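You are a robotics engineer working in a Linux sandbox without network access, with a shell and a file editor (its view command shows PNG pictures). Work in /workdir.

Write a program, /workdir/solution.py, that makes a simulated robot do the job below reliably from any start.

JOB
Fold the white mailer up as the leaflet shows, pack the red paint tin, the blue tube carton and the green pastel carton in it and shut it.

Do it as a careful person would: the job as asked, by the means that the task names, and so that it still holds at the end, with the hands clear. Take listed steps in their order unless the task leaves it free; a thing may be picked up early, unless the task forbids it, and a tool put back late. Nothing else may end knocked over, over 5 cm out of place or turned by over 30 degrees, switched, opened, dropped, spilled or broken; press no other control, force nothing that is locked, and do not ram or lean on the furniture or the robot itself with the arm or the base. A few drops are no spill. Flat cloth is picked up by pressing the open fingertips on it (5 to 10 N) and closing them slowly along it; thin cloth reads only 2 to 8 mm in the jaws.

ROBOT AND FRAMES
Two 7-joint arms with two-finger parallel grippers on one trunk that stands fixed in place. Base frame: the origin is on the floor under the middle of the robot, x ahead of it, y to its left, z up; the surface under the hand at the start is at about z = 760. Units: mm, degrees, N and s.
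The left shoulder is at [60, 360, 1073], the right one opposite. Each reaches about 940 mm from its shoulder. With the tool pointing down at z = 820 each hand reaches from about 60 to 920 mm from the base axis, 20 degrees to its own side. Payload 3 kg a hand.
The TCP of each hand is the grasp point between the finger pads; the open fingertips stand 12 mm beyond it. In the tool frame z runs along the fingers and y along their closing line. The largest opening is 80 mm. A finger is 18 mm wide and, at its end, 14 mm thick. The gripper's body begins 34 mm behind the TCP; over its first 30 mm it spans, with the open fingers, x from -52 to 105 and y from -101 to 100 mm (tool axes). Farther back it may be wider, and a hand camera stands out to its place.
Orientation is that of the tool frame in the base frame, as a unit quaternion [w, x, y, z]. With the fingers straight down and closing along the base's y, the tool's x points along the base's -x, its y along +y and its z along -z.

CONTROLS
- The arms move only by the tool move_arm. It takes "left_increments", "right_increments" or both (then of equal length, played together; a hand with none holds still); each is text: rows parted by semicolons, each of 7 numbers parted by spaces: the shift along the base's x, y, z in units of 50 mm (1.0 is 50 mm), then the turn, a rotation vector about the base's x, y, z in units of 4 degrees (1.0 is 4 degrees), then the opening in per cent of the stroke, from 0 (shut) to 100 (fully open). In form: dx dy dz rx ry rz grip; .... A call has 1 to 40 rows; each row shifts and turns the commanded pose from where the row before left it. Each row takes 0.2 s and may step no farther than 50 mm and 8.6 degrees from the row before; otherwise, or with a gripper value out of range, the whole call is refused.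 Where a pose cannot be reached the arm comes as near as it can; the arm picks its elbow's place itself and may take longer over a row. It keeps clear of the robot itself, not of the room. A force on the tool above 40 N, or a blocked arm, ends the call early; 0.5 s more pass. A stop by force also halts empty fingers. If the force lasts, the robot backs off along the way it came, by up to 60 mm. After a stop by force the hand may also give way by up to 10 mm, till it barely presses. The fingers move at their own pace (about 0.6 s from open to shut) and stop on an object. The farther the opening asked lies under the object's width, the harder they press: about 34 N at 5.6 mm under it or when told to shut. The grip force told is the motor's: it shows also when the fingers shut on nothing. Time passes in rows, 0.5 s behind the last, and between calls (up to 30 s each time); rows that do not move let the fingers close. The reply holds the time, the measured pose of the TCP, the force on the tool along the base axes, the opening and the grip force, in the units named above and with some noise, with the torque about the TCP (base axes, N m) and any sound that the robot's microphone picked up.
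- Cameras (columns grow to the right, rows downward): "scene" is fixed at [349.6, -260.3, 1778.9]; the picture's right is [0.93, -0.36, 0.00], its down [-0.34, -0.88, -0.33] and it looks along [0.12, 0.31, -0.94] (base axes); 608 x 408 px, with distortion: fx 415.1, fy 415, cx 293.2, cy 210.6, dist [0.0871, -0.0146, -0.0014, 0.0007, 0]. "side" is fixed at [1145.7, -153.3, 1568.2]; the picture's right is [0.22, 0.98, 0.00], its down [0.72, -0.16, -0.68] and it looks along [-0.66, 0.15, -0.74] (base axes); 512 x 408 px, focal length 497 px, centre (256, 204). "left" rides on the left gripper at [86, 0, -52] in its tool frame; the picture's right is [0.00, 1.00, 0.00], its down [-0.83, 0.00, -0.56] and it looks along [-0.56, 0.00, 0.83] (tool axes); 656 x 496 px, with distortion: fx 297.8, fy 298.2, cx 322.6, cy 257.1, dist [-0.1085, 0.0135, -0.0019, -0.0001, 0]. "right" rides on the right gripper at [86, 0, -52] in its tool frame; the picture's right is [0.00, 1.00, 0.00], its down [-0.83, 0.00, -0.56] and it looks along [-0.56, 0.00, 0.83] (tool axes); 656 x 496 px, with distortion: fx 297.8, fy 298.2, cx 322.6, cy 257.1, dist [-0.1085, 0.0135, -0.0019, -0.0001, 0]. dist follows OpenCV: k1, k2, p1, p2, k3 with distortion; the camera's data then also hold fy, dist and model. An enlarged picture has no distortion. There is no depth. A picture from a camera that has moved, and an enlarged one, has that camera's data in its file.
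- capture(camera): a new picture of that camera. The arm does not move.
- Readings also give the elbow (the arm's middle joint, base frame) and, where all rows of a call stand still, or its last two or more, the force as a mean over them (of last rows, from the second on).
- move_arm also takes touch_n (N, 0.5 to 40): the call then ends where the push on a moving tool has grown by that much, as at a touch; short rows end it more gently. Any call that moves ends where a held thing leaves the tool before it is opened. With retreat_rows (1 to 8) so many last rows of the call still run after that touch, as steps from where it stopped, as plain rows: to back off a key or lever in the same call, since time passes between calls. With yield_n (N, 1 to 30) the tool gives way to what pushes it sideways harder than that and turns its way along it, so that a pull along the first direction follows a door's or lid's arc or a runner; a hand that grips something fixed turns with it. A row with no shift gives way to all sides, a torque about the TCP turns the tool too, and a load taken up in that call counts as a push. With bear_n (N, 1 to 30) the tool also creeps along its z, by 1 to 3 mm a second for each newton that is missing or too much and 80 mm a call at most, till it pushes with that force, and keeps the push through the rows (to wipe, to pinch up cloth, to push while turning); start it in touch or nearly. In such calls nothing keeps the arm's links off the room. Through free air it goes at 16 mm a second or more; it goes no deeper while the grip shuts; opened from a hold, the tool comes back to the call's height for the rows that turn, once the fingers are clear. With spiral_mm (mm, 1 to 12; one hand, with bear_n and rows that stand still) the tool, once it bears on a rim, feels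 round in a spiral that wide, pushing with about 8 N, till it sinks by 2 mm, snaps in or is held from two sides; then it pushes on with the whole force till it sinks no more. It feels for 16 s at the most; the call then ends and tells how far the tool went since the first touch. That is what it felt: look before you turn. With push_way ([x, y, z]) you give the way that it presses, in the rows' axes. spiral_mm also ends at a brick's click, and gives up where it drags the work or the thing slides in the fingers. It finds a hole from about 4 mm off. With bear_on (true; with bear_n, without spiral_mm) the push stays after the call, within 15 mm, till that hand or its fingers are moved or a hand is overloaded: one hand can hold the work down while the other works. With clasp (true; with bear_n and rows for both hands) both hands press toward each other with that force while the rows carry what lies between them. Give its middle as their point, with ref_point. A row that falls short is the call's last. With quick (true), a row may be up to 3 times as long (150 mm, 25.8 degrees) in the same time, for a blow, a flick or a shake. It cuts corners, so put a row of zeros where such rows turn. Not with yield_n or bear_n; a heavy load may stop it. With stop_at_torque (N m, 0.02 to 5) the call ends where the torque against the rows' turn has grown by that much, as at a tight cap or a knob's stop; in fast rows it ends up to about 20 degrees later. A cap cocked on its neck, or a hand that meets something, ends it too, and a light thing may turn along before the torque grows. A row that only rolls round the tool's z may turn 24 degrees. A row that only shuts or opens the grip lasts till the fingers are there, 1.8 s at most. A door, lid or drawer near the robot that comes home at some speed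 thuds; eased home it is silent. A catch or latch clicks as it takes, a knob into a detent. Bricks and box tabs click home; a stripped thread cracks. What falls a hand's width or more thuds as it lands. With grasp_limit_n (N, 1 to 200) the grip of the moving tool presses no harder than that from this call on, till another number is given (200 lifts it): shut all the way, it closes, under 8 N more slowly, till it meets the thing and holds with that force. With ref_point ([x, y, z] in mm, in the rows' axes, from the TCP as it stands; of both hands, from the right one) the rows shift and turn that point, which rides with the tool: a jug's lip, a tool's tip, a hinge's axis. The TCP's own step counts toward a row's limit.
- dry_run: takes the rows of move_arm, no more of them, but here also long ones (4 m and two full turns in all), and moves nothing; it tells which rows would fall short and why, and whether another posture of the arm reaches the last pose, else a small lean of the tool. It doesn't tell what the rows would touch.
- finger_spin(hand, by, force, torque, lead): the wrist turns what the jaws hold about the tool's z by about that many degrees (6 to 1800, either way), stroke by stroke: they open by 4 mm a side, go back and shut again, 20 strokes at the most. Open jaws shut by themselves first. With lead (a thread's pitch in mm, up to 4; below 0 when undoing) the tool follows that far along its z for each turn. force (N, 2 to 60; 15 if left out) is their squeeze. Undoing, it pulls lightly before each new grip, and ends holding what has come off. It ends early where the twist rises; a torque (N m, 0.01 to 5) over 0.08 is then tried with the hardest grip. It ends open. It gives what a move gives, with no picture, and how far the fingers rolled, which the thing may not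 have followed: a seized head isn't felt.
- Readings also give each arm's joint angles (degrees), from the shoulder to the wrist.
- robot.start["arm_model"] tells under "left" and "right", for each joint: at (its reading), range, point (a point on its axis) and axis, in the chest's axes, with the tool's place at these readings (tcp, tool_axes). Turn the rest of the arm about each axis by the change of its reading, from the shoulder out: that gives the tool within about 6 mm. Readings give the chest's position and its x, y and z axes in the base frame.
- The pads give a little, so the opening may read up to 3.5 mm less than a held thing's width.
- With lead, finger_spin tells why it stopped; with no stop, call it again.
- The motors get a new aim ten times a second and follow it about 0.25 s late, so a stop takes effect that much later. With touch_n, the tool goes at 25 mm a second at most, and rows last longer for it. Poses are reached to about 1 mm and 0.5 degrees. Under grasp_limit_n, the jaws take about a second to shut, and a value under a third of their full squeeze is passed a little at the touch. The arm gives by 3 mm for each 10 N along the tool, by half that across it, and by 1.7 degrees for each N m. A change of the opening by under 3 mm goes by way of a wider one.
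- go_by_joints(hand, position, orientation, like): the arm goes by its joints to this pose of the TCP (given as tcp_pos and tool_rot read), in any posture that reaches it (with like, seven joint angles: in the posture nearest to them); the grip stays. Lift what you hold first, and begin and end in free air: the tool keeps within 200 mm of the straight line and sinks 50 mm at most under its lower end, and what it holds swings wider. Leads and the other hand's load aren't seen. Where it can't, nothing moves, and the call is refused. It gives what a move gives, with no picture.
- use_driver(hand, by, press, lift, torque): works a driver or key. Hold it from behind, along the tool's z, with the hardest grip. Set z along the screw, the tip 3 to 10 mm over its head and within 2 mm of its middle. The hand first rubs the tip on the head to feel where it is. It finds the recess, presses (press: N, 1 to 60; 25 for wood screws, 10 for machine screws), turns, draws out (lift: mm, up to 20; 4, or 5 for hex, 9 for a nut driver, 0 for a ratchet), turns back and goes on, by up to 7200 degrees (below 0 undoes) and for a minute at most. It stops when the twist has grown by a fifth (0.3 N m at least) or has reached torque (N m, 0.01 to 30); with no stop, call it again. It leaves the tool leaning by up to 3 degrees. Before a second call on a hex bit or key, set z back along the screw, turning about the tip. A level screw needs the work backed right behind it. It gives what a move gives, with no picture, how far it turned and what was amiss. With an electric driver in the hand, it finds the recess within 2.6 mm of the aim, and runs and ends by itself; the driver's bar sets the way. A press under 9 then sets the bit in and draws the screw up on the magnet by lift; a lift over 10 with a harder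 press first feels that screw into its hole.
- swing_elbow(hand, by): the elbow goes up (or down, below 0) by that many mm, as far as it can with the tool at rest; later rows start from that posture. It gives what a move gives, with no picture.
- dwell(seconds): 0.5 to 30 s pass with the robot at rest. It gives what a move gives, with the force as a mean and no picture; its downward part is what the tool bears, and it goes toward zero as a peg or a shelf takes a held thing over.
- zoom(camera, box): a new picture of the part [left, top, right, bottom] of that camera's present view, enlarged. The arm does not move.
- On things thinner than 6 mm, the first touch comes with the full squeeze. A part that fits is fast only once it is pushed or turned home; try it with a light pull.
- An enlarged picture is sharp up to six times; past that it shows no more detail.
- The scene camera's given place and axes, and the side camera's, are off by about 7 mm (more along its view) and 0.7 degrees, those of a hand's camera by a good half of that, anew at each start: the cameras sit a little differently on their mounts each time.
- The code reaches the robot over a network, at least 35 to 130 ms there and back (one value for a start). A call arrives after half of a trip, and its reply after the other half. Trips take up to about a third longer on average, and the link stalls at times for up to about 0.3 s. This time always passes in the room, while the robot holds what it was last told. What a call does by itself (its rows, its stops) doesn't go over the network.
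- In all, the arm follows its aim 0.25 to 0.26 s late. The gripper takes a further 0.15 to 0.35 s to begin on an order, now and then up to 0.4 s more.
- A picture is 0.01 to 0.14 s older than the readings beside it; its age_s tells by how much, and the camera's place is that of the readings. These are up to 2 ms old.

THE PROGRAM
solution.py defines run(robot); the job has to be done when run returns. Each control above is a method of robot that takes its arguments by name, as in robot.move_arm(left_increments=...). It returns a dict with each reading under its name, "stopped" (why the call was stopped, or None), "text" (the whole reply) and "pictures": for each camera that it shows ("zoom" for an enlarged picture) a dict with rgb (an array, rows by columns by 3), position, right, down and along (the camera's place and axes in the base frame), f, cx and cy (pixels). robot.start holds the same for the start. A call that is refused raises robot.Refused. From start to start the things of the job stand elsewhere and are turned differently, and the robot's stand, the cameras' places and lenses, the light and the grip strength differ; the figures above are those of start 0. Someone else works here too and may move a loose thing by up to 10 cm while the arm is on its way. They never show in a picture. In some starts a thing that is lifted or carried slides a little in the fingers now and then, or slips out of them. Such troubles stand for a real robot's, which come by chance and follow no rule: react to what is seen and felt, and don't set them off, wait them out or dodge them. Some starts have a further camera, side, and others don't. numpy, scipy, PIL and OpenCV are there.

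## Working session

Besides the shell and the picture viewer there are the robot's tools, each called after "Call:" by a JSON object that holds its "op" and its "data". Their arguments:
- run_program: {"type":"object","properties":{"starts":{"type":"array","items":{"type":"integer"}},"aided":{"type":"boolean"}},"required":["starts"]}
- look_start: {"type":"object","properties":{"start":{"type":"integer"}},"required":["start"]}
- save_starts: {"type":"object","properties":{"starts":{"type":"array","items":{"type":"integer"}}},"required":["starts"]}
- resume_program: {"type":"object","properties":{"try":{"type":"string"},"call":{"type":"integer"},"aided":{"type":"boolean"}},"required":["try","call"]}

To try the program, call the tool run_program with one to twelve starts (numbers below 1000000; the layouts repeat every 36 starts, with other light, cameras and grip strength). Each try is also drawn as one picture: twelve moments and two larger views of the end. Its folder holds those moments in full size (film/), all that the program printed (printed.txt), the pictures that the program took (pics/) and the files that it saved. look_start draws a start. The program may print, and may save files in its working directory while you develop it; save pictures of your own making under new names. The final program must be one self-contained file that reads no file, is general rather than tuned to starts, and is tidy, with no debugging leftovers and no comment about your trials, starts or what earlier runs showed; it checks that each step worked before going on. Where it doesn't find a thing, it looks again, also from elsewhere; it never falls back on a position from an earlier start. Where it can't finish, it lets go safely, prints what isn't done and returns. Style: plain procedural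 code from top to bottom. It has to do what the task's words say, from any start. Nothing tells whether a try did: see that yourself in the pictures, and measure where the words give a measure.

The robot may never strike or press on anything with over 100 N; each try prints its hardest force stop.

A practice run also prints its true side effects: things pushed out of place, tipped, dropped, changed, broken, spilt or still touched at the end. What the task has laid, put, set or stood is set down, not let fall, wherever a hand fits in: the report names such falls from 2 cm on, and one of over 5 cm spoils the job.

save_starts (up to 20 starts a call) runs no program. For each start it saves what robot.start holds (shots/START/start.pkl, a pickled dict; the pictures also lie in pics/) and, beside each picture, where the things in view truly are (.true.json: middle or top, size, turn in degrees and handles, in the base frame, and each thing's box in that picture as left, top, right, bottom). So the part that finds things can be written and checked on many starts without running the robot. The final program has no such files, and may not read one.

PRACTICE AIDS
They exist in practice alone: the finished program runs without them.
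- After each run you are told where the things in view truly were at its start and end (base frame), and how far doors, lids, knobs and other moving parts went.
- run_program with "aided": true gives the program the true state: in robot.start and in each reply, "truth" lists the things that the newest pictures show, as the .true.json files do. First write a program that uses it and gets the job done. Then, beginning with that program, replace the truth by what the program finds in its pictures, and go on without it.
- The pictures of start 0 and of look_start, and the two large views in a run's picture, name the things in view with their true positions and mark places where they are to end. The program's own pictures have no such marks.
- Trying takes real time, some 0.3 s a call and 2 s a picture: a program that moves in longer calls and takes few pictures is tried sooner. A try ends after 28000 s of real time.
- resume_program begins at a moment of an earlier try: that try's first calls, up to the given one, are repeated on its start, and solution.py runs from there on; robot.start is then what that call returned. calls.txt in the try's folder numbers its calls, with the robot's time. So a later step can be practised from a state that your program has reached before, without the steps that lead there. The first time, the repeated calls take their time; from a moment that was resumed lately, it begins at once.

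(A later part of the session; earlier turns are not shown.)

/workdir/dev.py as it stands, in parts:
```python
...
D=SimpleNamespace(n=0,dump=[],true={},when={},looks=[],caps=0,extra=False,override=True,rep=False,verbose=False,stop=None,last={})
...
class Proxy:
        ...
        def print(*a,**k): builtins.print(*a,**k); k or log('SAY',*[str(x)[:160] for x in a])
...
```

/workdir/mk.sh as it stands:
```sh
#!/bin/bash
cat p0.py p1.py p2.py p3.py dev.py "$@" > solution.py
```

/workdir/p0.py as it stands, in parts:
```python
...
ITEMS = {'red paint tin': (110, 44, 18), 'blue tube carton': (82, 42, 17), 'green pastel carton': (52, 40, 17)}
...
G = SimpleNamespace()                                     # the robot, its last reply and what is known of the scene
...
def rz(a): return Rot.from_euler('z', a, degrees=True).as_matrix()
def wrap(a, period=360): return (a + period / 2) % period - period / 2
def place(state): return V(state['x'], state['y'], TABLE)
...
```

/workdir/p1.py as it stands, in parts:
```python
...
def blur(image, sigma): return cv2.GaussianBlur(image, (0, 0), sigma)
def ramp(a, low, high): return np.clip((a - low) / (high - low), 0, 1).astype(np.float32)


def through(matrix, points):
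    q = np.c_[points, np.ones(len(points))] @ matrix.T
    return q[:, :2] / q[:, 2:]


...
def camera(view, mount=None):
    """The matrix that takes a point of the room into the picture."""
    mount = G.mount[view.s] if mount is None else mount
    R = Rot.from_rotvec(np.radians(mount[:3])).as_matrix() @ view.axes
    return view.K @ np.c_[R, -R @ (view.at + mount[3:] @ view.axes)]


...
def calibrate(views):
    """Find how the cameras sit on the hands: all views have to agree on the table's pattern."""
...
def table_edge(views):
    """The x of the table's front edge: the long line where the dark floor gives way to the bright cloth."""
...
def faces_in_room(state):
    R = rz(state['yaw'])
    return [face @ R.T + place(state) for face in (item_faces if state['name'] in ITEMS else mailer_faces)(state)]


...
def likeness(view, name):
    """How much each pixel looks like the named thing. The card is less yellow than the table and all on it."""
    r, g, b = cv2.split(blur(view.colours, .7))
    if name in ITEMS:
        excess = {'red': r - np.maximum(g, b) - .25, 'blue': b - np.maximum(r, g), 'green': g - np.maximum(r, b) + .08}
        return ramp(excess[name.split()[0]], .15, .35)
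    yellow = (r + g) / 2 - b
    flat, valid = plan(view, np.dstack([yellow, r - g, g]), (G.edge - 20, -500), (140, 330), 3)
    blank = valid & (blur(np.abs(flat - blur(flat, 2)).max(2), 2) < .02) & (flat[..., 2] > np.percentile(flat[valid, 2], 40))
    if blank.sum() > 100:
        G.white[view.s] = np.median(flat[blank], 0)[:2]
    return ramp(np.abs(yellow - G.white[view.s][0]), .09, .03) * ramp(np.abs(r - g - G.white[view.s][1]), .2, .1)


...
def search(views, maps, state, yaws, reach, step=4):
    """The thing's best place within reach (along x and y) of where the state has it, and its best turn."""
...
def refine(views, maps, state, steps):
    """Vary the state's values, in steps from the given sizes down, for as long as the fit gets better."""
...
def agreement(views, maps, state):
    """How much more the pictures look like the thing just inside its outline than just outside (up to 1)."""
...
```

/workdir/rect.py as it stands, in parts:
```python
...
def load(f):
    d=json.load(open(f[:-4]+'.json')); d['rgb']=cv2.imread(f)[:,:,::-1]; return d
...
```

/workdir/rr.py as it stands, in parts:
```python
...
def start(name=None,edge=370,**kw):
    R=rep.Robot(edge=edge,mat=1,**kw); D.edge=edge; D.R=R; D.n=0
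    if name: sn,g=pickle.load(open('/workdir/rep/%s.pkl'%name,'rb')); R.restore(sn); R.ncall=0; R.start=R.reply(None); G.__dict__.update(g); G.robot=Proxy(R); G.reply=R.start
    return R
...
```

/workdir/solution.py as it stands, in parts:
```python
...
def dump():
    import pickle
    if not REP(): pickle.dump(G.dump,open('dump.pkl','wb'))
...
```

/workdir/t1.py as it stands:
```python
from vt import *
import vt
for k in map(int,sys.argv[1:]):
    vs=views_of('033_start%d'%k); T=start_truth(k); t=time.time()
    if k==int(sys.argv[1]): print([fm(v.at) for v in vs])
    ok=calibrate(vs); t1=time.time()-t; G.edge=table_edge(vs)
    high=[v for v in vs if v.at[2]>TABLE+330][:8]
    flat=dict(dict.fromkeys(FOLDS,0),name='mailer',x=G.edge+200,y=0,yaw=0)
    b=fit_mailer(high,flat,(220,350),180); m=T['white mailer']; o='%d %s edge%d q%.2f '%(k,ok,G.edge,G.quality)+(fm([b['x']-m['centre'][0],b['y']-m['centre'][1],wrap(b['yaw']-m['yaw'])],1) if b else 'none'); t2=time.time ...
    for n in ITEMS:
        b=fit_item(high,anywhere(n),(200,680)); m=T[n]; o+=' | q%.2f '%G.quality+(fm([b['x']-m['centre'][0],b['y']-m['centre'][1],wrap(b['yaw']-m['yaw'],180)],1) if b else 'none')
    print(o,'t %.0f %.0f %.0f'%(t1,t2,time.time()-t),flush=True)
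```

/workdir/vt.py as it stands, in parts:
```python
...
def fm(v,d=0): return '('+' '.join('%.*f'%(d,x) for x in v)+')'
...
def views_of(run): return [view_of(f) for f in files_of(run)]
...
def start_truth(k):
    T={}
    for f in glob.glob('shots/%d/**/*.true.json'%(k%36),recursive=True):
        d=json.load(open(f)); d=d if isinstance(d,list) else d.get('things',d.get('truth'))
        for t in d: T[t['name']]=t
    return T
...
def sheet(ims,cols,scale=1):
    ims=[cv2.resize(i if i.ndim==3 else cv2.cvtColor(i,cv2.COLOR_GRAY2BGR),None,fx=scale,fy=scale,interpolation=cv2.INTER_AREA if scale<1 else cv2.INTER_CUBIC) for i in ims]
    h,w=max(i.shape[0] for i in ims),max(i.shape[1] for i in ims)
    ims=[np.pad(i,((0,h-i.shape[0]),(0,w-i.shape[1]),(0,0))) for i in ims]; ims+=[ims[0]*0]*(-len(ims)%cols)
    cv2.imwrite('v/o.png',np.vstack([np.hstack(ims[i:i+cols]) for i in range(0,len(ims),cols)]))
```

View /workdir/v/o.png

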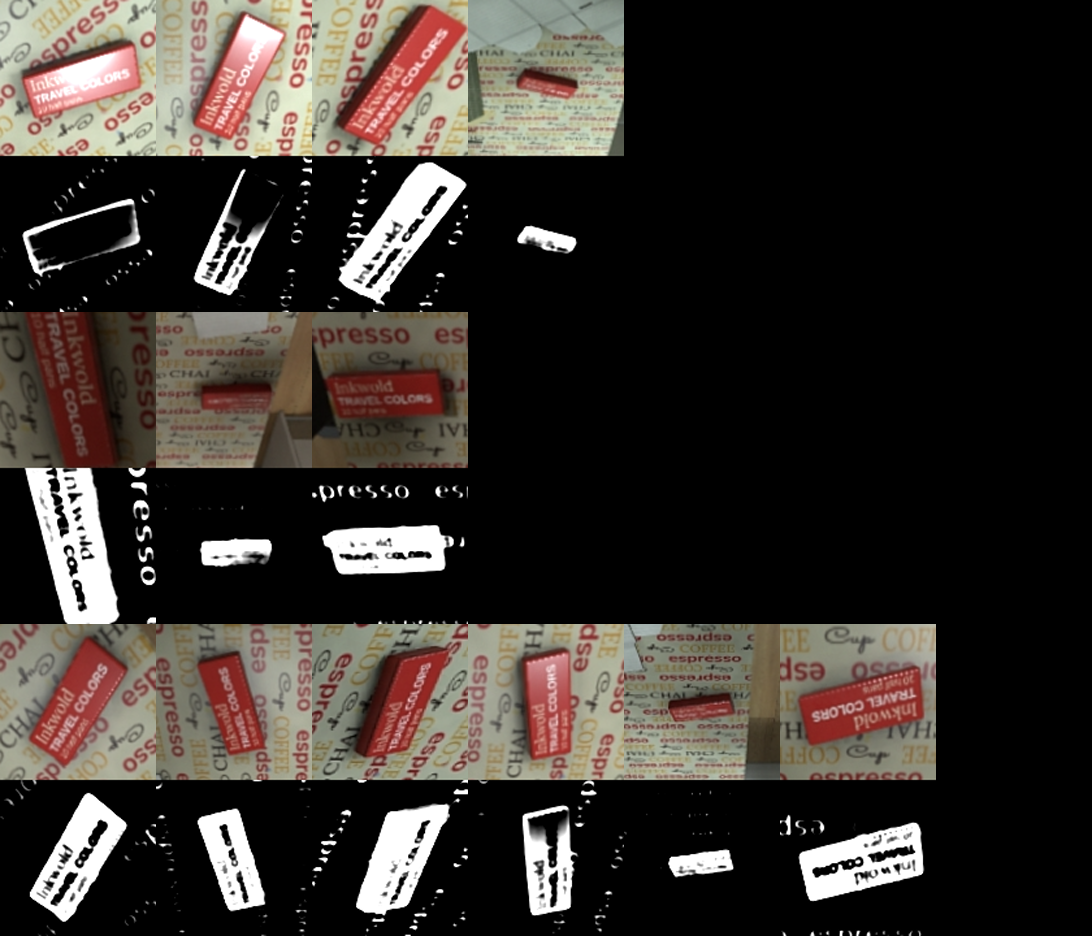

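```bash
cd /workdir; cat > t2.py <<'E'
from vt import *
import vt
data=[]
for k in (1,3,6,8,13,16,28,33):
    vs=views_of('033_start%d'%k); T=start_truth(k); calibrate(vs); G.edge=table_edge(vs); data.append((k,vs,T,dict(G.mount),G.edge))
def mk(f):
    def lk(view,name):
        r,g,b=cv2.split(blur(view.colours,.7)); return f(r,g,b)
    return lk
var={'red':[lambda r,g,b:ramp(r-np.maximum(g,b),.4,.6), lambda r,g,b:ramp(r-g-np.abs(g-b),.1,.3), lambda r,g,b:ramp(r-g-np.abs(g-b),.05,.45), lambda r,g,b:ramp(r-g-np.abs(g-b),.15,.35), lambda r,g,b:(ramp(r-g-np.abs(g-b),.03,.15)+ramp(r-np.maximum(g,b),.3,.6))/2],
 'blue':[lambda r,g,b:ramp(b-np.maximum(r,g),.15,.35),lambda r,g,b:ramp(b-np.maximum(r,g),.05,.25),lambda r,g,b:ramp(b-np.maximum(r,g),.08,.3)],
 'green':[lambda r,g,b:ramp(g-np.maximum(r,b),.07,.27),lambda r,g,b:ramp(g-np.maximum(r,b),.1,.3)]}
for n in ITEMS:
  for j,f in enumerate(var[n.split()[0]]):
    vt.likeness=mk(f); Q=[];E=[]
    for k,vs,T,G.mount,G.edge in data:
        t=T[n]; st=dict(name=n,x=t['centre'][0],y=t['centre'][1],yaw=t['yaw'],level=0)
        for v in vs[2:]:
            p=through(camera(v),np.vstack(faces_in_room(st))).astype(int)
            if np.hypot(*(v.at-place(st))[:2])<250 and p.min()>0 and (p.max(0)<(755,555)).all() and v.seen[p[:,1],p[:,0]].all():
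                m=[vt.likeness(v,n)]; s=refine([v],m,search([v],m,dict(st,x=st['x']+10),range(-90,90,10),(45,45),3),dict(x=4,y=4,yaw=5))
                Q.append(agreement([v],m,s)); d=(place(s)-place(st))@rz(st['yaw']); E.append([d[0],d[1],wrap(s['yaw']-st['yaw'],180)])
    E=np.abs(E); print(n[:3],j,len(Q),'q',fm(np.percentile(Q,[0,10,50]),2),'e50',fm(np.median(E,0),1),'e90',fm(np.percentile(E,90,0),1),'max',fm(E.max(0),1),flush=True)
E
python3 t2.py
```

```text
red 0 29 q (0.53 0.68 0.79) e50 (1.8 1.0 0.5) e90 (2.7 2.5 2.5) max (3.2 3.3 3.6)
red 1 29 q (0.75 0.80 0.86) e50 (1.0 0.7 0.8) e90 (2.3 1.5 2.2) max (2.5 2.2 3.0)
red 2 29 q (0.70 0.77 0.84) e50 (0.9 0.8 0.5) e90 (2.4 1.7 3.0) max (3.2 2.2 3.0)
red 3 29 q (0.74 0.78 0.86) e50 (1.4 0.8 0.5) e90 (2.4 1.3 3.0) max (3.2 2.4 3.0)
red 4 29 q (0.72 0.81 0.87) e50 (0.9 0.6 0.5) e90 (1.9 1.5 1.8) max (2.2 2.2 3.0)
blu 0 32 q (0.40 0.92 0.98) e50 (0.9 1.1 0.5) e90 (2.2 2.7 1.6) max (3.3 3.6 3.5)
blu 1 32 q (0.60 0.99 1.00) e50 (0.9 1.0 0.3) e90 (2.1 2.1 1.0) max (2.9 3.6 1.6)
blu 2 32 q (0.53 0.97 0.99) e50 (0.9 1.0 0.3) e90 (2.1 2.3 1.0) max (2.9 3.6 2.2)
gre 0 22 q (0.54 0.97 0.99) e50 (0.5 1.0 0.8) e90 (2.5 2.2 1.6) max (3.0 2.5 2.2)
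gre 1 22 q (0.50 0.98 0.99) e50 (0.7 1.0 0.6) e90 (2.5 2.0 1.6) max (3.0 2.5 2.2)
```

```bash
cd /workdir; python3 - <<'E'
s=open('p1.py').read()
s=s.replace("""        excess = {'red': r - np.maximum(g, b) - .25, 'blue': b - np.maximum(r, g), 'green': g - np.maximum(r, b) + .08}
        return ramp(excess[name.split()[0]], .15, .35)""","""        excess = {'red': r - g - np.abs(g - b), 'blue': b - np.maximum(r, g) + .03, 'green': g - np.maximum(r, b) + .02}
        return ramp(excess[name.split()[0]], .1, .3)""")
open('p1.py','w').write(s)
E
python3 t1.py 1 3 6 8 13 16 28 33 | tail -8
cat > s1.py <<'E'
D.extra=[(-110,55),(70,125)]
E
./mk.sh s1.py; python3 -c "import ast;ast.parse(open('solution.py').read())"
```

```text
1 True edge322 q0.84 (-0.4 1.0 -0.1) | q0.79 (-1.5 -0.5 1.1) | q0.99 (-0.5 1.0 0.2) | q0.98 (-1.0 1.0 1.5) t 3 6 9
3 True edge420 q0.90 (0.5 -1.0 -0.5) | q0.92 (2.5 2.0 0.0) | q0.98 (-1.0 -2.0 -0.3) | q0.96 (-1.0 -1.5 -1.6) t 6 8 10
6 True edge468 q0.94 (-0.1 -0.5 -0.3) | q0.80 (-2.0 0.0 0.6) | q0.97 (0.0 -2.0 -1.0) | q0.96 (-1.0 -1.0 -0.2) t 3 6 7
8 True edge470 q0.90 (1.5 0.0 0.1) | q0.92 (1.5 1.0 0.8) | q0.99 (1.5 -3.0 -0.2) | q0.96 (2.0 -2.5 -1.0) t 3 6 7
13 True edge470 q0.90 (0.1 -1.1 -0.2) | q0.89 (1.0 -1.0 0.1) | q0.98 (0.0 -2.0 0.0) | q0.94 (-1.0 -2.0 -0.1) t 3 6 7
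16 True edge322 q0.90 (0.6 0.5 -0.4) | q0.85 (1.0 2.0 -0.8) | q0.89 (1.0 0.0 0.2) | q0.84 (0.0 0.5 -0.5) t 3 6 7
28 True edge372 q0.88 (0.3 0.6 0.4) | q0.84 (0.0 -0.5 0.7) | q0.99 (1.5 0.0 -0.2) | q0.94 (1.5 1.0 1.0) t 3 6 7
33 True edge320 q0.92 (0.0 1.5 0.1) | q0.85 (-0.5 1.0 -0.8) | q0.99 (1.0 2.0 0.5) | q0.97 (1.0 3.0 -1.0) t 3 5 7
```

Call:
{"op": "run_program", "data": {"starts": [1,3,6,28], "aided": true}}

```text
start 1: the program ran to its end; ended at 934 s after 505 calls; force stops 1, the hardest at 43 N; side effects: none; picture: runs/034_start1/film.png
truly, at the start (base frame, mm): white mailer middle [452.0, 85.0, 762.0], turned -53.0 degrees; red paint tin middle [479.0, 394.0, 769.0], turned 157.0 degrees; white mailer inside top [455.0, 87.0, 764.0], turned -53.0 degrees; blue tube carton middle [404.0, -209.0, 768.0], turned -29.0 degrees; green pastel carton middle [550.0, -384.0, 768.0], turned 176.0 degrees; watercolour set lid middle [734.0, -325.0, 779.0], turned to -0.0 degrees (shut 0.0, open 184.0); pocket watercolour set middle [735.0, -325.0, 768.0], turned -86.0 degrees; white mailer lid middle [584.0, 185.0, 763.0], turned to -0.0 degrees (shut 90.0, open 0.0); white mailer left lid wing middle [525.0, 264.0, 763.0], turned to -0.0 degrees (shut 90.0, open 0.0); white mailer tuck flap middle [647.0, 232.0, 764.0], turned to -0.0 degrees (shut 90.0, open 0.0); white mailer back wall middle [519.0, 135.0, 763.0], turned to 0.0 degrees (shut 90.0, open 0.0); white mailer right inner wall middle [562.0, -61.0, 763.0], turned to 0.0 degrees (shut 90.0, open 0.0); white mailer left back ear middle [452.0, 221.0, 762.0], turned to 0.0 degrees (shut 90.0, open 0.0); white mailer right lid wing middle [644.0, 106.0, 764.0], turned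 to 0.0 degrees (shut 90.0, open 0.0); white mailer right wall top middle [543.0, -36.0, 763.0], turned to 0.0 degrees (shut 90.0, open 0.0); empty half pan middle [695.0, -435.0, 767.0], turned -108.0 degrees
truly, at the end (base frame, mm): white mailer middle [537.0, -12.0, 761.0], turned -96.0 degrees; red paint tin middle [544.0, -13.0, 772.0], turned 85.0 degrees; white mailer inside top [541.0, -13.0, 763.0], turned -96.0 degrees; blue tube carton middle [546.0, -11.0, 789.0], turned 85.0 degrees; green pastel carton middle [546.0, -12.0, 806.0], turned -96.0 degrees; white mailer right wall top middle [528.0, -97.0, 821.0], turned to 88.0 degrees (shut 90.0, open 0.0); white mailer left wall top middle [546.0, 72.0, 820.0], turned to 94.5 degrees (shut 90.0, open 0.0); white mailer right outer wall middle [528.0, -101.0, 791.0], turned to 89.5 degrees (shut 90.0, open 0.0); white mailer right back ear middle [557.0, -100.0, 789.0], turned to 89.5 degrees (shut 90.0, open 0.0); white mailer right lid wing middle [529.0, -89.0, 797.0], turned to 89.5 degrees (shut 90.0, open 0.0); white mailer right inner wall middle [528.0, -93.0, 792.0], turned to 91.3 degrees (shut 90.0, open 0.0); white mailer right front ear middle [497.0, -94.0, 790.0], turned to 89.5 degrees (shut 90.0, open 0.0); white mailer left outer wall middle [546.0, 76.0, 791.0], turned to 89.6 degrees (shut 90.0, open 0.0); white mailer left front ear middle [515.0, 75.0, 790.0], turned to 89.5 degrees (shut 90.0, open 0.0); white mailer left lid wing middle [546.0, 65.0, 797.0], turned to 88.1 degrees (shut 90.0, open 0.0); white mailer left inner wall middle [545.0, 69.0, 791.0], turned to 85.6 degrees (shut 90.0, open 0.0)
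truly, parts that move: watercolour set lid turns from 0 (shut) to 184 (open) degrees: -0 at the start, -0 to -0 on the way, -0 at the end; white mailer lid turns from 90 (shut) to 0 (open) degrees: -0 at the start, -74 to 91.2 on the way, 91.2 at the end; white mailer left lid wing turns from 90 (shut) to 0 (open) degrees: -0 at the start, -0.8 to 150.6 on the way, 88.1 at the end; white mailer tuck flap turns from 90 (shut) to 0 (open) degrees: -0 at the start, -0 to 127.4 on the way, 88.4 at the end; white mailer back wall turns from 90 (shut) to 0 (open) degrees: 0 at the start, -1.9 to 145.4 on the way, 91.3 at the end; white mailer right inner wall turns from 90 (shut) to 0 (open) degrees: 0 at the start, 0 to 110.5 on the way, 91.3 at the end; white mailer left back ear turns from 90 (shut) to 0 (open) degrees: 0 at the start, -21.1 to 163.3 on the way, 89.5 at the end; white mailer right lid wing turns from 90 (shut) to 0 (open) degrees: 0 at the start, 0 to 154.7 on the way, 89.5 at the end
Packing the blue tube carton: what the hand held slipped out
Trying to shut the lid: stopped in row 3 (right hand): the force on the tool passed its limit at 43 N (the readings are from after the stop); the commanded pose is now the measured one
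The mailer is folded, packed and shut.

start 3: the program ran to its end; ended at 26 s after 17 calls; force stops 0; side effects: none; picture: runs/034_start3/film.png
truly, at the start (base frame, mm): white mailer middle [639.0, 137.0, 763.0], turned 167.0 degrees; red paint tin middle [583.0, 538.0, 769.0], turned 55.0 degrees; white mailer inside top [638.0, 133.0, 764.0], turned 167.0 degrees; blue tube carton middle [557.0, -331.0, 768.0], turned 46.0 degrees; green pastel carton middle [642.0, -192.0, 768.0], turned 151.0 degrees; white mailer tuck flap middle [583.0, -100.0, 762.0], turned to -0.0 degrees (shut 90.0, open 0.0); white mailer left lid wing middle [697.0, -47.0, 763.0], turned to 0.0 degrees (shut 90.0, open 0.0); white mailer lid middle [601.0, -24.0, 763.0], turned to -0.0 degrees (shut 90.0, open 0.0); white mailer right front ear middle [552.0, 242.0, 762.0], turned to -0.0 degrees (shut 90.0, open 0.0); white mailer right inner wall middle [461.0, 179.0, 762.0], turned to 0.1 degrees (shut 90.0, open 0.0); white mailer right lid wing middle [505.0, -2.0, 762.0], turned to 0.1 degrees (shut 90.0, open 0.0); white mailer left back ear middle [726.0, 32.0, 764.0], turned to 0.0 degrees (shut 90.0, open 0.0); white mailer right wall top middle [492.0, 172.0, 762.0], turned to 0.1 degrees (shut 90.0, open 0.0); white mailer back wall middle [620.0, 56.0, 763.0], turned to -0.0 degrees (shut 90.0, open 0.0); white mailer right outer wall middle [524.0, 164.0, 762.0], turned to 0.2 degrees (shut 90.0, open 0.0); watercolour set lid middle [835.0, -275.0, 779.0], turned to -0.0 degrees (shut 0.0, open 184.0)
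truly, at the end (base frame, mm): white mailer middle [639.0, 137.0, 763.0], turned 167.0 degrees; red paint tin middle [583.0, 538.0, 769.0], turned 55.0 degrees; white mailer inside top [638.0, 133.0, 764.0], turned 167.0 degrees; blue tube carton middle [557.0, -331.0, 768.0], turned 46.0 degrees; green pastel carton middle [642.0, -192.0, 768.0], turned 151.0 degrees; white mailer right front ear middle [552.0, 242.0, 762.0], turned to -0.0 degrees (shut 90.0, open 0.0); white mailer right outer wall middle [524.0, 164.0, 762.0], turned to 0.2 degrees (shut 90.0, open 0.0); white mailer right wall top middle [492.0, 172.0, 762.0], turned to 0.1 degrees (shut 90.0, open 0.0); white mailer right inner wall middle [461.0, 179.0, 762.0], turned to 0.1 degrees (shut 90.0, open 0.0); white mailer front wall middle [658.0, 218.0, 763.0], turned to 0.0 degrees (shut 90.0, open 0.0); white mailer tuck flap middle [583.0, -100.0, 762.0], turned to -0.0 degrees (shut 90.0, open 0.0); white mailer right back ear middle [515.0, 82.0, 762.0], turned to 0.0 degrees (shut 90.0, open 0.0); white mailer back wall middle [620.0, 56.0, 763.0], turned to -0.0 degrees (shut 90.0, open 0.0); white mailer left front ear middle [764.0, 192.0, 764.0], turned to -0.0 degrees (shut 90.0, open 0.0); white mailer lid middle [601.0, -24.0, 763.0], turned to -0.0 degrees (shut 90.0, open 0.0); white mailer right lid wing middle [505.0, -2.0, 762.0], turned to 0.1 degrees (shut 90.0, open 0.0)
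truly, parts that move: white mailer tuck flap turns from 90 (shut) to 0 (open) degrees: -0 at the start, -0 to -0 on the way, -0 at the end; white mailer left lid wing turns from 90 (shut) to 0 (open) degrees: 0 at the start, 0 to 0 on the way, 0 at the end; white mailer lid turns from 90 (shut) to 0 (open) degrees: -0 at the start, -0 to -0 on the way, -0 at the end; white mailer right front ear turns from 90 (shut) to 0 (open) degrees: -0 at the start, -0 to -0 on the way, -0 at the end; white mailer right inner wall turns from 90 (shut) to 0 (open) degrees: 0.1 at the start, 0.1 to 0.1 on the way, 0.1 at the end; white mailer right lid wing turns from 90 (shut) to 0 (open) degrees: 0.1 at the start, 0.1 to 0.1 on the way, 0.1 at the end; white mailer left back ear turns from 90 (shut) to 0 (open) degrees: 0 at the start, 0 to 0 on the way, 0 at the end; white mailer right wall top turns from 90 (shut) to 0 (open) degrees: 0.1 at the start, 0.1 to 0.1 on the way, 0.1 at the end
Stopped: stopped in row 7 (right hand): the arm was blocked (forearm on something outside); the commanded pose is now the measured one. Not done: find the things, make room, fold the mailer up, pack it, shut it.

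start 6: the program ran to its end; ended at 517 s after 285 calls; force stops 0; side effects: none; picture: runs/034_start6/film.png
truly, at the start (base frame, mm): white mailer middle [576.0, -128.0, 762.0], turned -113.0 degrees; red paint tin middle [617.0, 225.0, 769.0], turned 160.0 degrees; white mailer inside top [580.0, -129.0, 764.0], turned -113.0 degrees; blue tube carton middle [648.0, -376.0, 768.0], turned 116.0 degrees; green pastel carton middle [635.0, -499.0, 768.0], turned 14.0 degrees; white mailer right inner wall middle [504.0, -296.0, 762.0], turned to 0.0 degrees (shut 90.0, open 0.0); white mailer right wall top middle [516.0, -266.0, 762.0], turned to 0.0 degrees (shut 90.0, open 0.0); white mailer right outer wall middle [529.0, -236.0, 762.0], turned to -0.1 degrees (shut 90.0, open 0.0); white mailer right back ear middle [609.0, -260.0, 763.0], turned to -0.0 degrees (shut 90.0, open 0.0); white mailer right front ear middle [458.0, -195.0, 761.0], turned to -0.0 degrees (shut 90.0, open 0.0); white mailer left inner wall middle [648.0, 40.0, 763.0], turned to -0.0 degrees (shut 90.0, open 0.0); white mailer left wall top middle [635.0, 11.0, 763.0], turned to -0.0 degrees (shut 90.0, open 0.0); white mailer left outer wall middle [622.0, -19.0, 762.0], turned to -0.0 degrees (shut 90.0, open 0.0); white mailer right lid wing middle [690.0, -284.0, 763.0], turned to -0.0 degrees (shut 90.0, open 0.0); white mailer left front ear middle [543.0, 4.0, 762.0], turned to -0.0 degrees (shut 90.0, open 0.0); white mailer left back ear middle [694.0, -60.0, 763.0], turned to 0.0 degrees (shut 90.0, open 0.0)
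truly, at the end (base frame, mm): white mailer middle [588.0, -3.0, 761.0], turned -88.0 degrees; red paint tin middle [602.0, 401.0, 769.0], turned -180.0 degrees; white mailer inside top [592.0, -3.0, 763.0], turned -88.0 degrees; blue tube carton middle [541.0, -421.0, 768.0], turned -180.0 degrees; green pastel carton middle [635.0, -499.0, 768.0], turned 14.0 degrees; white mailer left wall top middle [582.0, 124.0, 810.0], turned to 29.4 degrees (shut 90.0, open 0.0); white mailer left inner wall middle [583.0, 102.0, 832.0], turned to 60.2 degrees (shut 90.0, open 0.0); white mailer left lid wing middle [664.0, 99.0, 870.0], turned to -0.1 degrees (shut 90.0, open 0.0); white mailer right inner wall middle [595.0, -186.0, 762.0], turned to 0.1 degrees (shut 90.0, open 0.0); white mailer right lid wing middle [672.0, -98.0, 870.0], turned to 0.1 degrees (shut 90.0, open 0.0); white mailer right wall top middle [594.0, -154.0, 762.0], turned to 0.3 degrees (shut 90.0, open 0.0); white mailer left outer wall middle [583.0, 104.0, 784.0], turned to 50.1 degrees (shut 90.0, open 0.0); white mailer right front ear middle [555.0, -90.0, 794.0], turned to 88.5 degrees (shut 90.0, open 0.0); white mailer left front ear middle [548.0, 80.0, 794.0], turned to 91.0 degrees (shut 90.0, open 0.0); white mailer right outer wall middle [592.0, -121.0, 762.0], turned to 0.1 degrees (shut 90.0, open 0.0); white mailer left back ear middle [623.0, 85.0, 795.0], turned to 86.5 degrees (shut 90.0, open 0.0)
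truly, parts that move: white mailer right inner wall turns from 90 (shut) to 0 (open) degrees: 0 at the start, 0 to 0.2 on the way, 0.1 at the end; white mailer right wall top turns from 90 (shut) to 0 (open) degrees: 0 at the start, -0.2 to 0.4 on the way, 0.3 at the end; white mailer right outer wall turns from 90 (shut) to 0 (open) degrees: -0.1 at the start, -0.1 to 0.7 on the way, 0.1 at the end; white mailer right back ear turns from 90 (shut) to 0 (open) degrees: -0 at the start, -21.7 to 154.5 on the way, 88.6 at the end; white mailer right front ear turns from 90 (shut) to 0 (open) degrees: -0 at the start, -9.1 to 156.8 on the way, 88.5 at the end; white mailer left inner wall turns from 90 (shut) to 0 (open) degrees: -0 at the start, -0 to 113.7 on the way, 60.2 at the end; white mailer left wall top turns from 90 (shut) to 0 (open) degrees: -0 at the start, -0.6 to 49.9 on the way, 29.4 at the end; white mailer left outer wall turns from 90 (shut) to 0 (open) degrees: -0 at the start, -0.5 to 90.5 on the way, 50.1 at the end
Trying to roll the side wall in: the finger has missed the card's edge
Trying to roll the side wall in: the finger has missed the card's edge
Stopped: could not roll the side wall in. Not done: fold the mailer up, pack it, shut it.

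start 28: the program ran to its end; ended at 617 s after 348 calls; force stops 3, the hardest at 44 N; side effects: none; picture: runs/034_start28/film.png
truly, at the start (base frame, mm): white mailer middle [595.0, 13.0, 763.0], turned 47.0 degrees; red paint tin middle [583.0, 303.0, 769.0], turned -57.0 degrees; white mailer inside top [592.0, 16.0, 764.0], turned 47.0 degrees; blue tube carton middle [517.0, -254.0, 768.0], turned 87.0 degrees; green pastel carton middle [620.0, -414.0, 768.0], turned 124.0 degrees; white mailer right back ear middle [608.0, 149.0, 763.0], turned to -0.0 degrees (shut 90.0, open 0.0); white mailer right lid wing middle [539.0, 198.0, 763.0], turned to -0.0 degrees (shut 90.0, open 0.0); white mailer right inner wall middle [719.0, 148.0, 764.0], turned to -0.0 degrees (shut 90.0, open 0.0); white mailer right wall top middle [697.0, 124.0, 764.0], turned to -0.0 degrees (shut 90.0, open 0.0); white mailer right outer wall middle [675.0, 100.0, 764.0], turned to -0.0 degrees (shut 90.0, open 0.0); watercolour set lid middle [784.0, -425.0, 779.0], turned to -0.0 degrees (shut 0.0, open 184.0); white mailer back wall middle [533.0, 70.0, 763.0], turned to 0.0 degrees (shut 90.0, open 0.0); white mailer lid middle [473.0, 125.0, 762.0], turned to 0.1 degrees (shut 90.0, open 0.0); pocket watercolour set middle [785.0, -425.0, 768.0], turned -86.0 degrees; white mailer right front ear middle [729.0, 37.0, 764.0], turned to -0.0 degrees (shut 90.0, open 0.0); white mailer tuck flap middle [416.0, 178.0, 762.0], turned to 0.0 degrees (shut 90.0, open 0.0)
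truly, at the end (base frame, mm): white mailer middle [599.0, -1.0, 761.0], turned -89.0 degrees; red paint tin middle [596.0, 398.0, 769.0], turned 0.0 degrees; white mailer inside top [603.0, -1.0, 763.0], turned -89.0 degrees; blue tube carton middle [507.0, -400.0, 768.0], turned 0.0 degrees; green pastel carton middle [620.0, -414.0, 768.0], turned 124.0 degrees; white mailer left inner wall middle [597.0, 117.0, 840.0], turned to 30.3 degrees (shut 90.0, open 0.0); white mailer left wall top middle [597.0, 126.0, 810.0], turned to 31.3 degrees (shut 90.0, open 0.0); white mailer right lid wing middle [659.0, -99.0, 871.0], turned to 0.0 degrees (shut 90.0, open 0.0); white mailer left lid wing middle [657.0, 98.0, 871.0], turned to 0.0 degrees (shut 90.0, open 0.0); white mailer right inner wall middle [601.0, -184.0, 762.0], turned to -0.0 degrees (shut 90.0, open 0.0); white mailer right wall top middle [601.0, -152.0, 762.0], turned to 0.3 degrees (shut 90.0, open 0.0); white mailer right front ear middle [565.0, -85.0, 793.0], turned to 92.9 degrees (shut 90.0, open 0.0); white mailer left outer wall middle [597.0, 107.0, 784.0], turned to 49.1 degrees (shut 90.0, open 0.0); white mailer left front ear middle [562.0, 84.0, 793.0], turned to 87.5 degrees (shut 90.0, open 0.0); white mailer right outer wall middle [600.0, -119.0, 762.0], turned to 0.1 degrees (shut 90.0, open 0.0); white mailer right back ear middle [638.0, -87.0, 795.0], turned to 86.7 degrees (shut 90.0, open 0.0)
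truly, parts that move: white mailer right back ear turns from 90 (shut) to 0 (open) degrees: -0 at the start, -0.8 to 154.3 on the way, 86.7 at the end; white mailer right lid wing turns from 90 (shut) to 0 (open) degrees: -0 at the start, -0 to 4.7 on the way, 0 at the end; white mailer right inner wall turns from 90 (shut) to 0 (open) degrees: -0 at the start, -0 to 2.1 on the way, -0 at the end; white mailer right wall top turns from 90 (shut) to 0 (open) degrees: -0 at the start, -0.1 to 1.3 on the way, 0.3 at the end; white mailer right outer wall turns from 90 (shut) to 0 (open) degrees: -0 at the start, -4.3 to 3.2 on the way, 0.1 at the end; watercolour set lid turns from 0 (shut) to 184 (open) degrees: -0 at the start, -0 to -0 on the way, -0 at the end; white mailer back wall turns from 90 (shut) to 0 (open) degrees: 0 at the start, -2.2 to 141.9 on the way, 75.5 at the end; white mailer lid turns from 90 (shut) to 0 (open) degrees: 0.1 at the start, -0.9 to 25.2 on the way, 24.7 at the end
Trying to fold the back wall: stopped in row 29 (right hand): the force on the tool passed its limit at 40 N (the readings are from after the stop); the commanded pose is now the measured one
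Trying to roll the side wall in: stopped in row 13 (left hand): the force on the tool passed its limit at 44 N (the readings are from after the stop); the commanded pose is now the measured one
Trying to roll the side wall in: the finger has missed the card's edge
Trying to roll the side wall in: the finger has missed the card's edge
Stopped: could not roll the side wall in. Not done: fold the mailer up, pack it, shut it.
```

```bash
cd /workdir; for k in 1 6 28 3; do echo "== $k"; cat $(find runs/034_start$k -name log.txt) | grep -v "STOP.*touch" | sed 's/(the readings.*//; s/; the commanded.*//; s/the force on the tool passed its limit at//' | cut -c1-150 | paste -sd'|' | cut -c1-2600; done
```

```text
== 1
L18 t24 q0.84 e(0.0 1.0 0.1) |I23 red q0.47 none|OVERRIDE item|#29 park STOP stopped in row 5 (left hand): the force on the tool changed by as much as was asked; the c |L80 t124 q0.86 e(0.5 1.5 -0.3) |L96 t146 q0.86 e(0.0 1.4 0.1) |L115 t184 q0.87 e(0.5 0.2 -0.1) fw=81/79|L128 t204 q0.85 e(0.5 1.5 -0.2) |L153 t264 q0.78 e(-0.5 1.0 -0.4) bw=88/86 lbe=0/-8 rbe=0/-8|L166 t286 q0.72 e(0.3 0.1 0.0) lbe=0/-8 rbe=0/-8|L193 t342 q0.71 e(2.2 1.5 -0.9) lbe=0/-8|L218 t396 q0.76 e(-0.9 1.0 -0.2) |L249 t468 q0.75 e(4.1 0.3 -0.4) low=90/90|OVERRIDE pose|L280 t531 q0.80 e(-2.2 2.0 -0.2) row=91/90|L301 t576 q0.63 e(-6.2 1.8 0.6) llw=71/88|OVERRIDE pose|L322 t621 q0.41 rlw=89/91|OVERRIDE pose|L342 t664 q0.60 e(4.0 0.6 -0.2) lid=-55/-53 tf=63/58|OVERRIDE pose|I347 red q0.50 none|OVERRIDE item|#353 pack STOP stopped in row 5 (left hand): the force on the tool changed by as much as was asked; the c |L366 t700 q0.59 e(4.6 -0.0 -0.1) |OVERRIDE pose|#376 pack STOP stopped in row 8 (right hand): the held thing left the tool|SAY Packing the blue tube carton: what the hand held slipped out|I385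 blu q0.00 none|OVERRIDE item|#400 pack STOP stopped in row 5 (right hand): the force on the tool changed by as much as was asked; the  |L413 t766 q0.63 e(4.6 0.6 -0.4) |OVERRIDE pose|L437 t801 q0.61 e(3.0 1.0 0.6) |#454 shut STOP stopped in row 3 (right hand):  43 N (the reading |SAY Trying to shut the lid: stopped in row 3 (right hand):  43 N |L471 t864 q0.68 e(3.3 1.1 1.2) lid=11/7|#489 shut STOP stopped in row 7 (right hand): the held thing left the tool|L504 t930 q0.30 lid=90/91|OVERRIDE pose|SAY The mailer is folded, packed and shut.
== 6
L18 t24 q0.94 e(-1.0 -1.0 -0.3) |I34 red q0.46 none|OVERRIDE item|L58 t92 q0.88 e(0.4 -0.5 0.1) |L74 t115 q0.85 e(0.5 -1.0 -0.2) |L94 t152 q0.87 e(0.2 -1.1 -0.3) fw=80/79|L107 t174 q0.82 e(-0.4 -0.5 0.0) |L132 t236 q0.69 e(0.6 -2.8 -0.5) bw=89/86 lbe=0/-9 rbe=0/-9|L145 t260 q0.63 e(5.0 -0.2 -0.6) lbe=0/-9 rbe=0/-9|OVERRIDE pose|L170 t313 q0.59 e(-1.7 -1.1 0.0) |L195 t368 q0.62 e(-1.3 -0.1 -0.3) |L222 t421 q0.53 e(-2.9 -2.9 -0.3) lid=-8/6 low=48/51 lwt=88/30 liw=92/61|SAY Trying to roll the side wall in: the finger has missed the card's edge|L250 t464 q0.47 lid=-8/6 low=48/50 lwt=88/30 liw=92/60|OVERRIDE pose|SAY Trying to roll the side wall in: the finger has missed the card's edge|L278 t508 q0.52 e(-3.1 -1.4 0.7) low=50/50|SAY Stopped: could not roll the side wall in. Not done: fold the mailer up, pack it, shut it.
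== 28
L18 t24 q0.88 e(0.9 0.4 0.4) |I23 red q0.50 none|OVERRIDE item|#40 park STOP stopped in row 5 (right hand): the force on the tool changed by as much as was asked; the  |L58 t92 q0.85 e(2.1 0.0 0.1) |L75 t120 q0.24 |OVERRIDE pose|L93 t149 q0.88 e(0.8 -0.1 -0.1) |L110 t180 q0.86 e(1.1 -0.5 0.5) |L126 t201 q0.85 e(0.9 -0.9 0.3) |L147 t240 q0.88 e(1.2 -0.9 0.5) fw=82/80|L160 t260 q0.88 e(0.5 0.5 -0.2) |#171 back_wall STOP stopped in row 29 (right hand):  40 N (the readin |SAY Trying to fold the back wall: stopped in row 29 (right hand):  40 N |L188 t314 q0.76 e(2.5 0.1 0.2) bw=84/77 lid=0/8|L201 t336 q0.74 e(1.8 0.0 0.5) lid=0/8|L227 t390 q0.70 e(2.8 0.5 0.3) lid=-4/7 tf=8/1|L252 t444 q0.74 e(2.4 -0.5 0.5) lid=-4/7|#266 raise_side STOP stopped in row 13 (left hand):  44 N (the reading |SAY Trying to roll the side wall in: stopped in row 13 (left hand):  44 N |L283 t508 q0.46 fw=89/81 lid=-4/25 low=0/50 lwt=0/31 liw=0/30|OVERRIDE pose|SAY Trying to roll the side wall in: the finger has missed the card's edge|L311 t552 q0.70 e(3.3 -0.9 0.7) lid=17/25 low=50/50|SAY Trying to roll the side wall in: the finger has missed the card's edge|L341 t607 q0.68 e(-1.8 1.4 0.5) lid=13/25 tf=11/1 low=53/49|SAY Stopped: could not roll the side wall in. Not done: fold the mailer up, pack it, shut it.
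== 3
#13 survey STOP stopped in row 7 (right hand): the arm was blocked (forearm on something outside); the com |SAY Stopped: stopped in row 7 (right hand): the arm was blocked (forearm on something outside)
```

View /workdir/runs/034_start3/film.png

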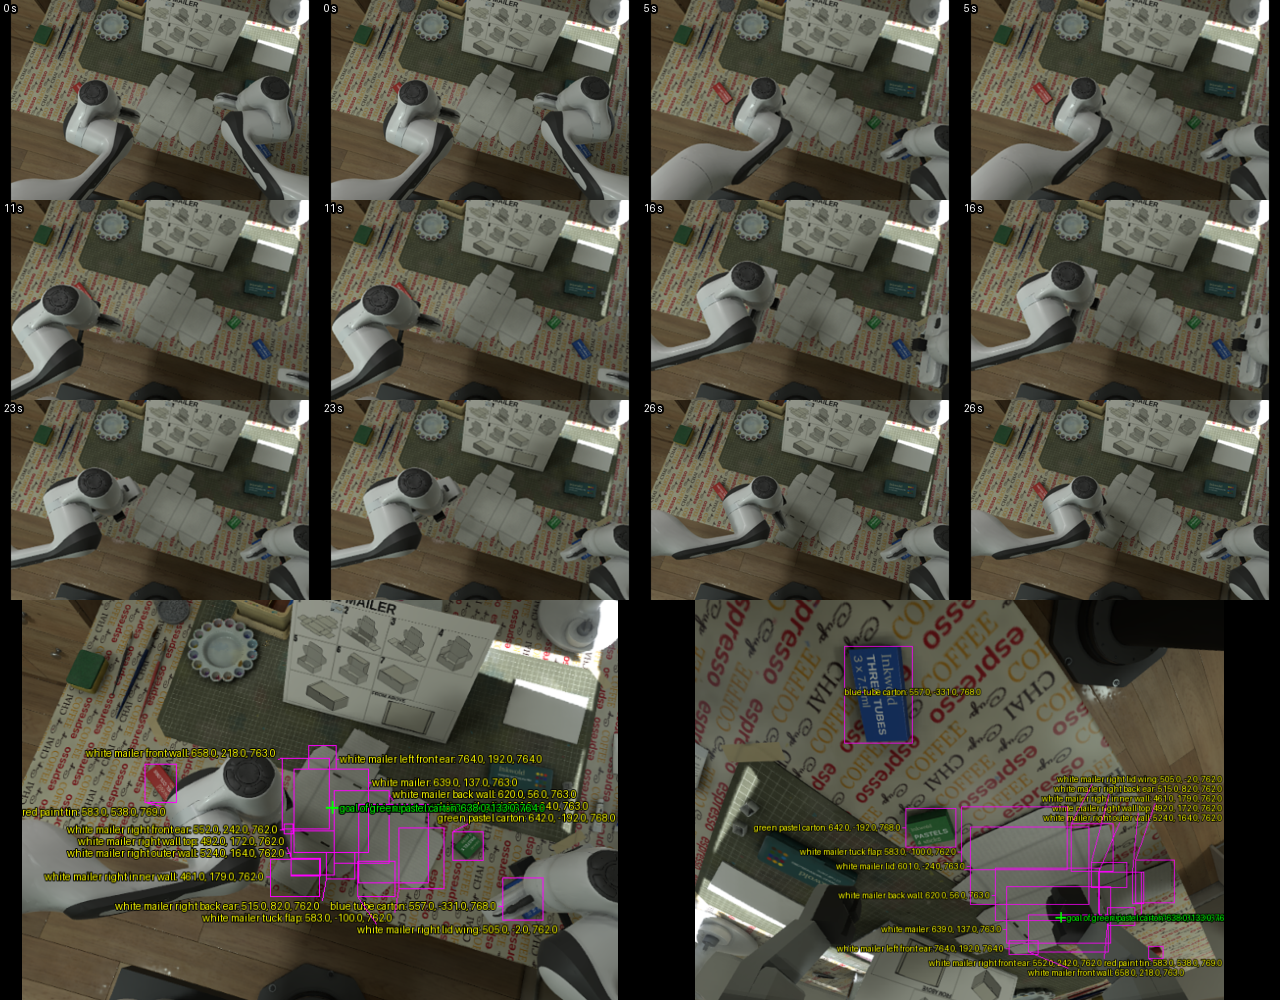

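```bash
cd /workdir; python3 - <<'E'
from vt import *
D=pickle.load(open(sorted(glob.glob('runs/034_start3/**/dump.pkl',recursive=True))[-1],'rb'))
for d in D[:14]:
    if d['hands']: print(d['n'],fm(d['right_tcp_pos']),fm(d['right_elbow']),fm(d['right_joint angles']),fm(d['right_wrist_force']),'L',fm(d['left_elbow']))
for k in list(range(36))+[39,75,111,147,183]:
    S=pickle.load(open('shots/%d/start.pkl'%k,'rb')); P=S['pictures']
    print(k,fm(P['scene']['position']),fm(P['side']['position']) if 'side' in P else '-',end=' | ')
E
ls runs/034_start3 runs/034_start3/film
```

```text
1 (539 -250 959) (138 -343 1389) (8 -0 5 138 -0 43 -32) (-0 0 0) L (140 344 1392)
2 (541 -251 960) (196 -543 1305) (-75 43 92 133 -51 61 3) (1 -1 1) L (140 344 1392)
3 (541 -250 960) (196 -544 1307) (-75 43 92 133 -51 61 3) (0 -0 0) L (196 546 1308)
4 (440 -337 1099) (26 -585 1308) (-114 52 130 142 -38 80 37) (-0 1 -0) L (28 582 1307)
7 (502 -151 1101) (138 -457 1374) (-87 26 119 126 -24 69 44) (-0 0 0) L (135 455 1376)
10 (518 -260 1099) (156 -575 1297) (-85 51 114 127 -46 82 -42) (-0 -2 1) L (156 574 1299)
13 (497 -281 1101) (155 -614 1254) (-85 62 117 130 -52 90 -81) (1 -0 -1) L (155 612 1254)
14 (497 -281 1101) (155 -614 1254) (-85 62 117 130 -52 90 -81) (-0 0 0) L (155 612 1254)
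0 (350 -260 1779) (1146 -153 1568) | 1 (243 -24 1806) (1089 -74 1600) | 2 (240 -383 2092) (329 638 1367) | 3 (371 113 1867) (278 875 1415) | 4 (336 -103 1834) (434 837 1490) | 5 (636 -52 1890) (185 688 1490) | 6 (409 -179 1801) (808 -767 1530) | 7 (455 42 1771) (481 622 1458) | 8 (518 -113 1771) (476 482 1521) | 9 (418 162 1862) (866 586 1655) | 10 (186 -7 2095) (397 733 1442) | 11 (773 102 1777) (241 553 1547) | 12 (235 5 1702) (122 -530 1401) | 13 (486 -310 1776) (345 620 1478) | 14 (398 -138 1814) (1116 -171 1587) | 15 (335 53 1822) (342 611 1570) | 16 (322 123 1829) (304 922 1425) | 17 (416 14 1818) (155 905 1744) | 18 (378 61 1810) (60 682 1361) | 19 (746 39 1863) (199 886 1406) | 20 (434 -30 1837) (48 1348 1853) | 21 (139 -46 2090) (161 806 1368) | 22 (442 -58 1798) (213 985 1645) | 23 (354 19 1774) (54 915 1645) | 24 (244 -125 1765) (1012 -412 1593) | 25 (507 44 1808) (278 1092 1335) | 26 (294 -3 1831) (1082 -482 1587) | 27 (808 152 1784) (-77 841 2229) | 28 (394 -147 1796) (1235 32 1519) | 29 (591 -102 1817) (67 766 1694) | 30 (467 -203 1810) (1125 507 1476) | 31 (482 28 1778) (202 573 1372) | 32 (253 -240 2071) (274 740 1411) | 33 (273 -209 1833) (996 -519 1555) | 34 (582 -51 1826) (34 1054 1897) | 35 (320 -2 1766) (1080 -36 1585) | 39 (352 273 1848) (28 1084 1595) | 75 (228 -12 2185) (978 620 1656) | 111 (904 238 1838) (89 963 1786) | 147 (352 274 1848) (1136 -372 1570) | 183 (730 -1 2234) (242 859 1413) | runs/034_start3:
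calls.txt
dump.pkl
film
film.png
log.txt
looks.pkl
pics
printed.txt
solution.py

runs/034_start3/film:
00_0s.png
01_0s.png
02_5s.png
03_5s.png
04_11s.png
05_11s.png
06_16s.png
07_16s.png
08_23s.png
09_23s.png
10_26s.png
11_26s.png
```

```bash
cd /workdir; python3 - <<'E'
from vt import *
ims=[cv2.imread(glob.glob('shots/%d/**/*side.png'%k,recursive=True)[0]) for k in (3,39,75,147,20,27)]
sheet(ims,3,1)
E
grep -n "" runs/034_start3/calls.txt | sed -n 12,15p | cut -c1-600
```

```text
12:12 16.3 s capture
13:13 18.7 s move_arm
14:14 19.7 s move_arm
15:15 22.6 s move_arm
```

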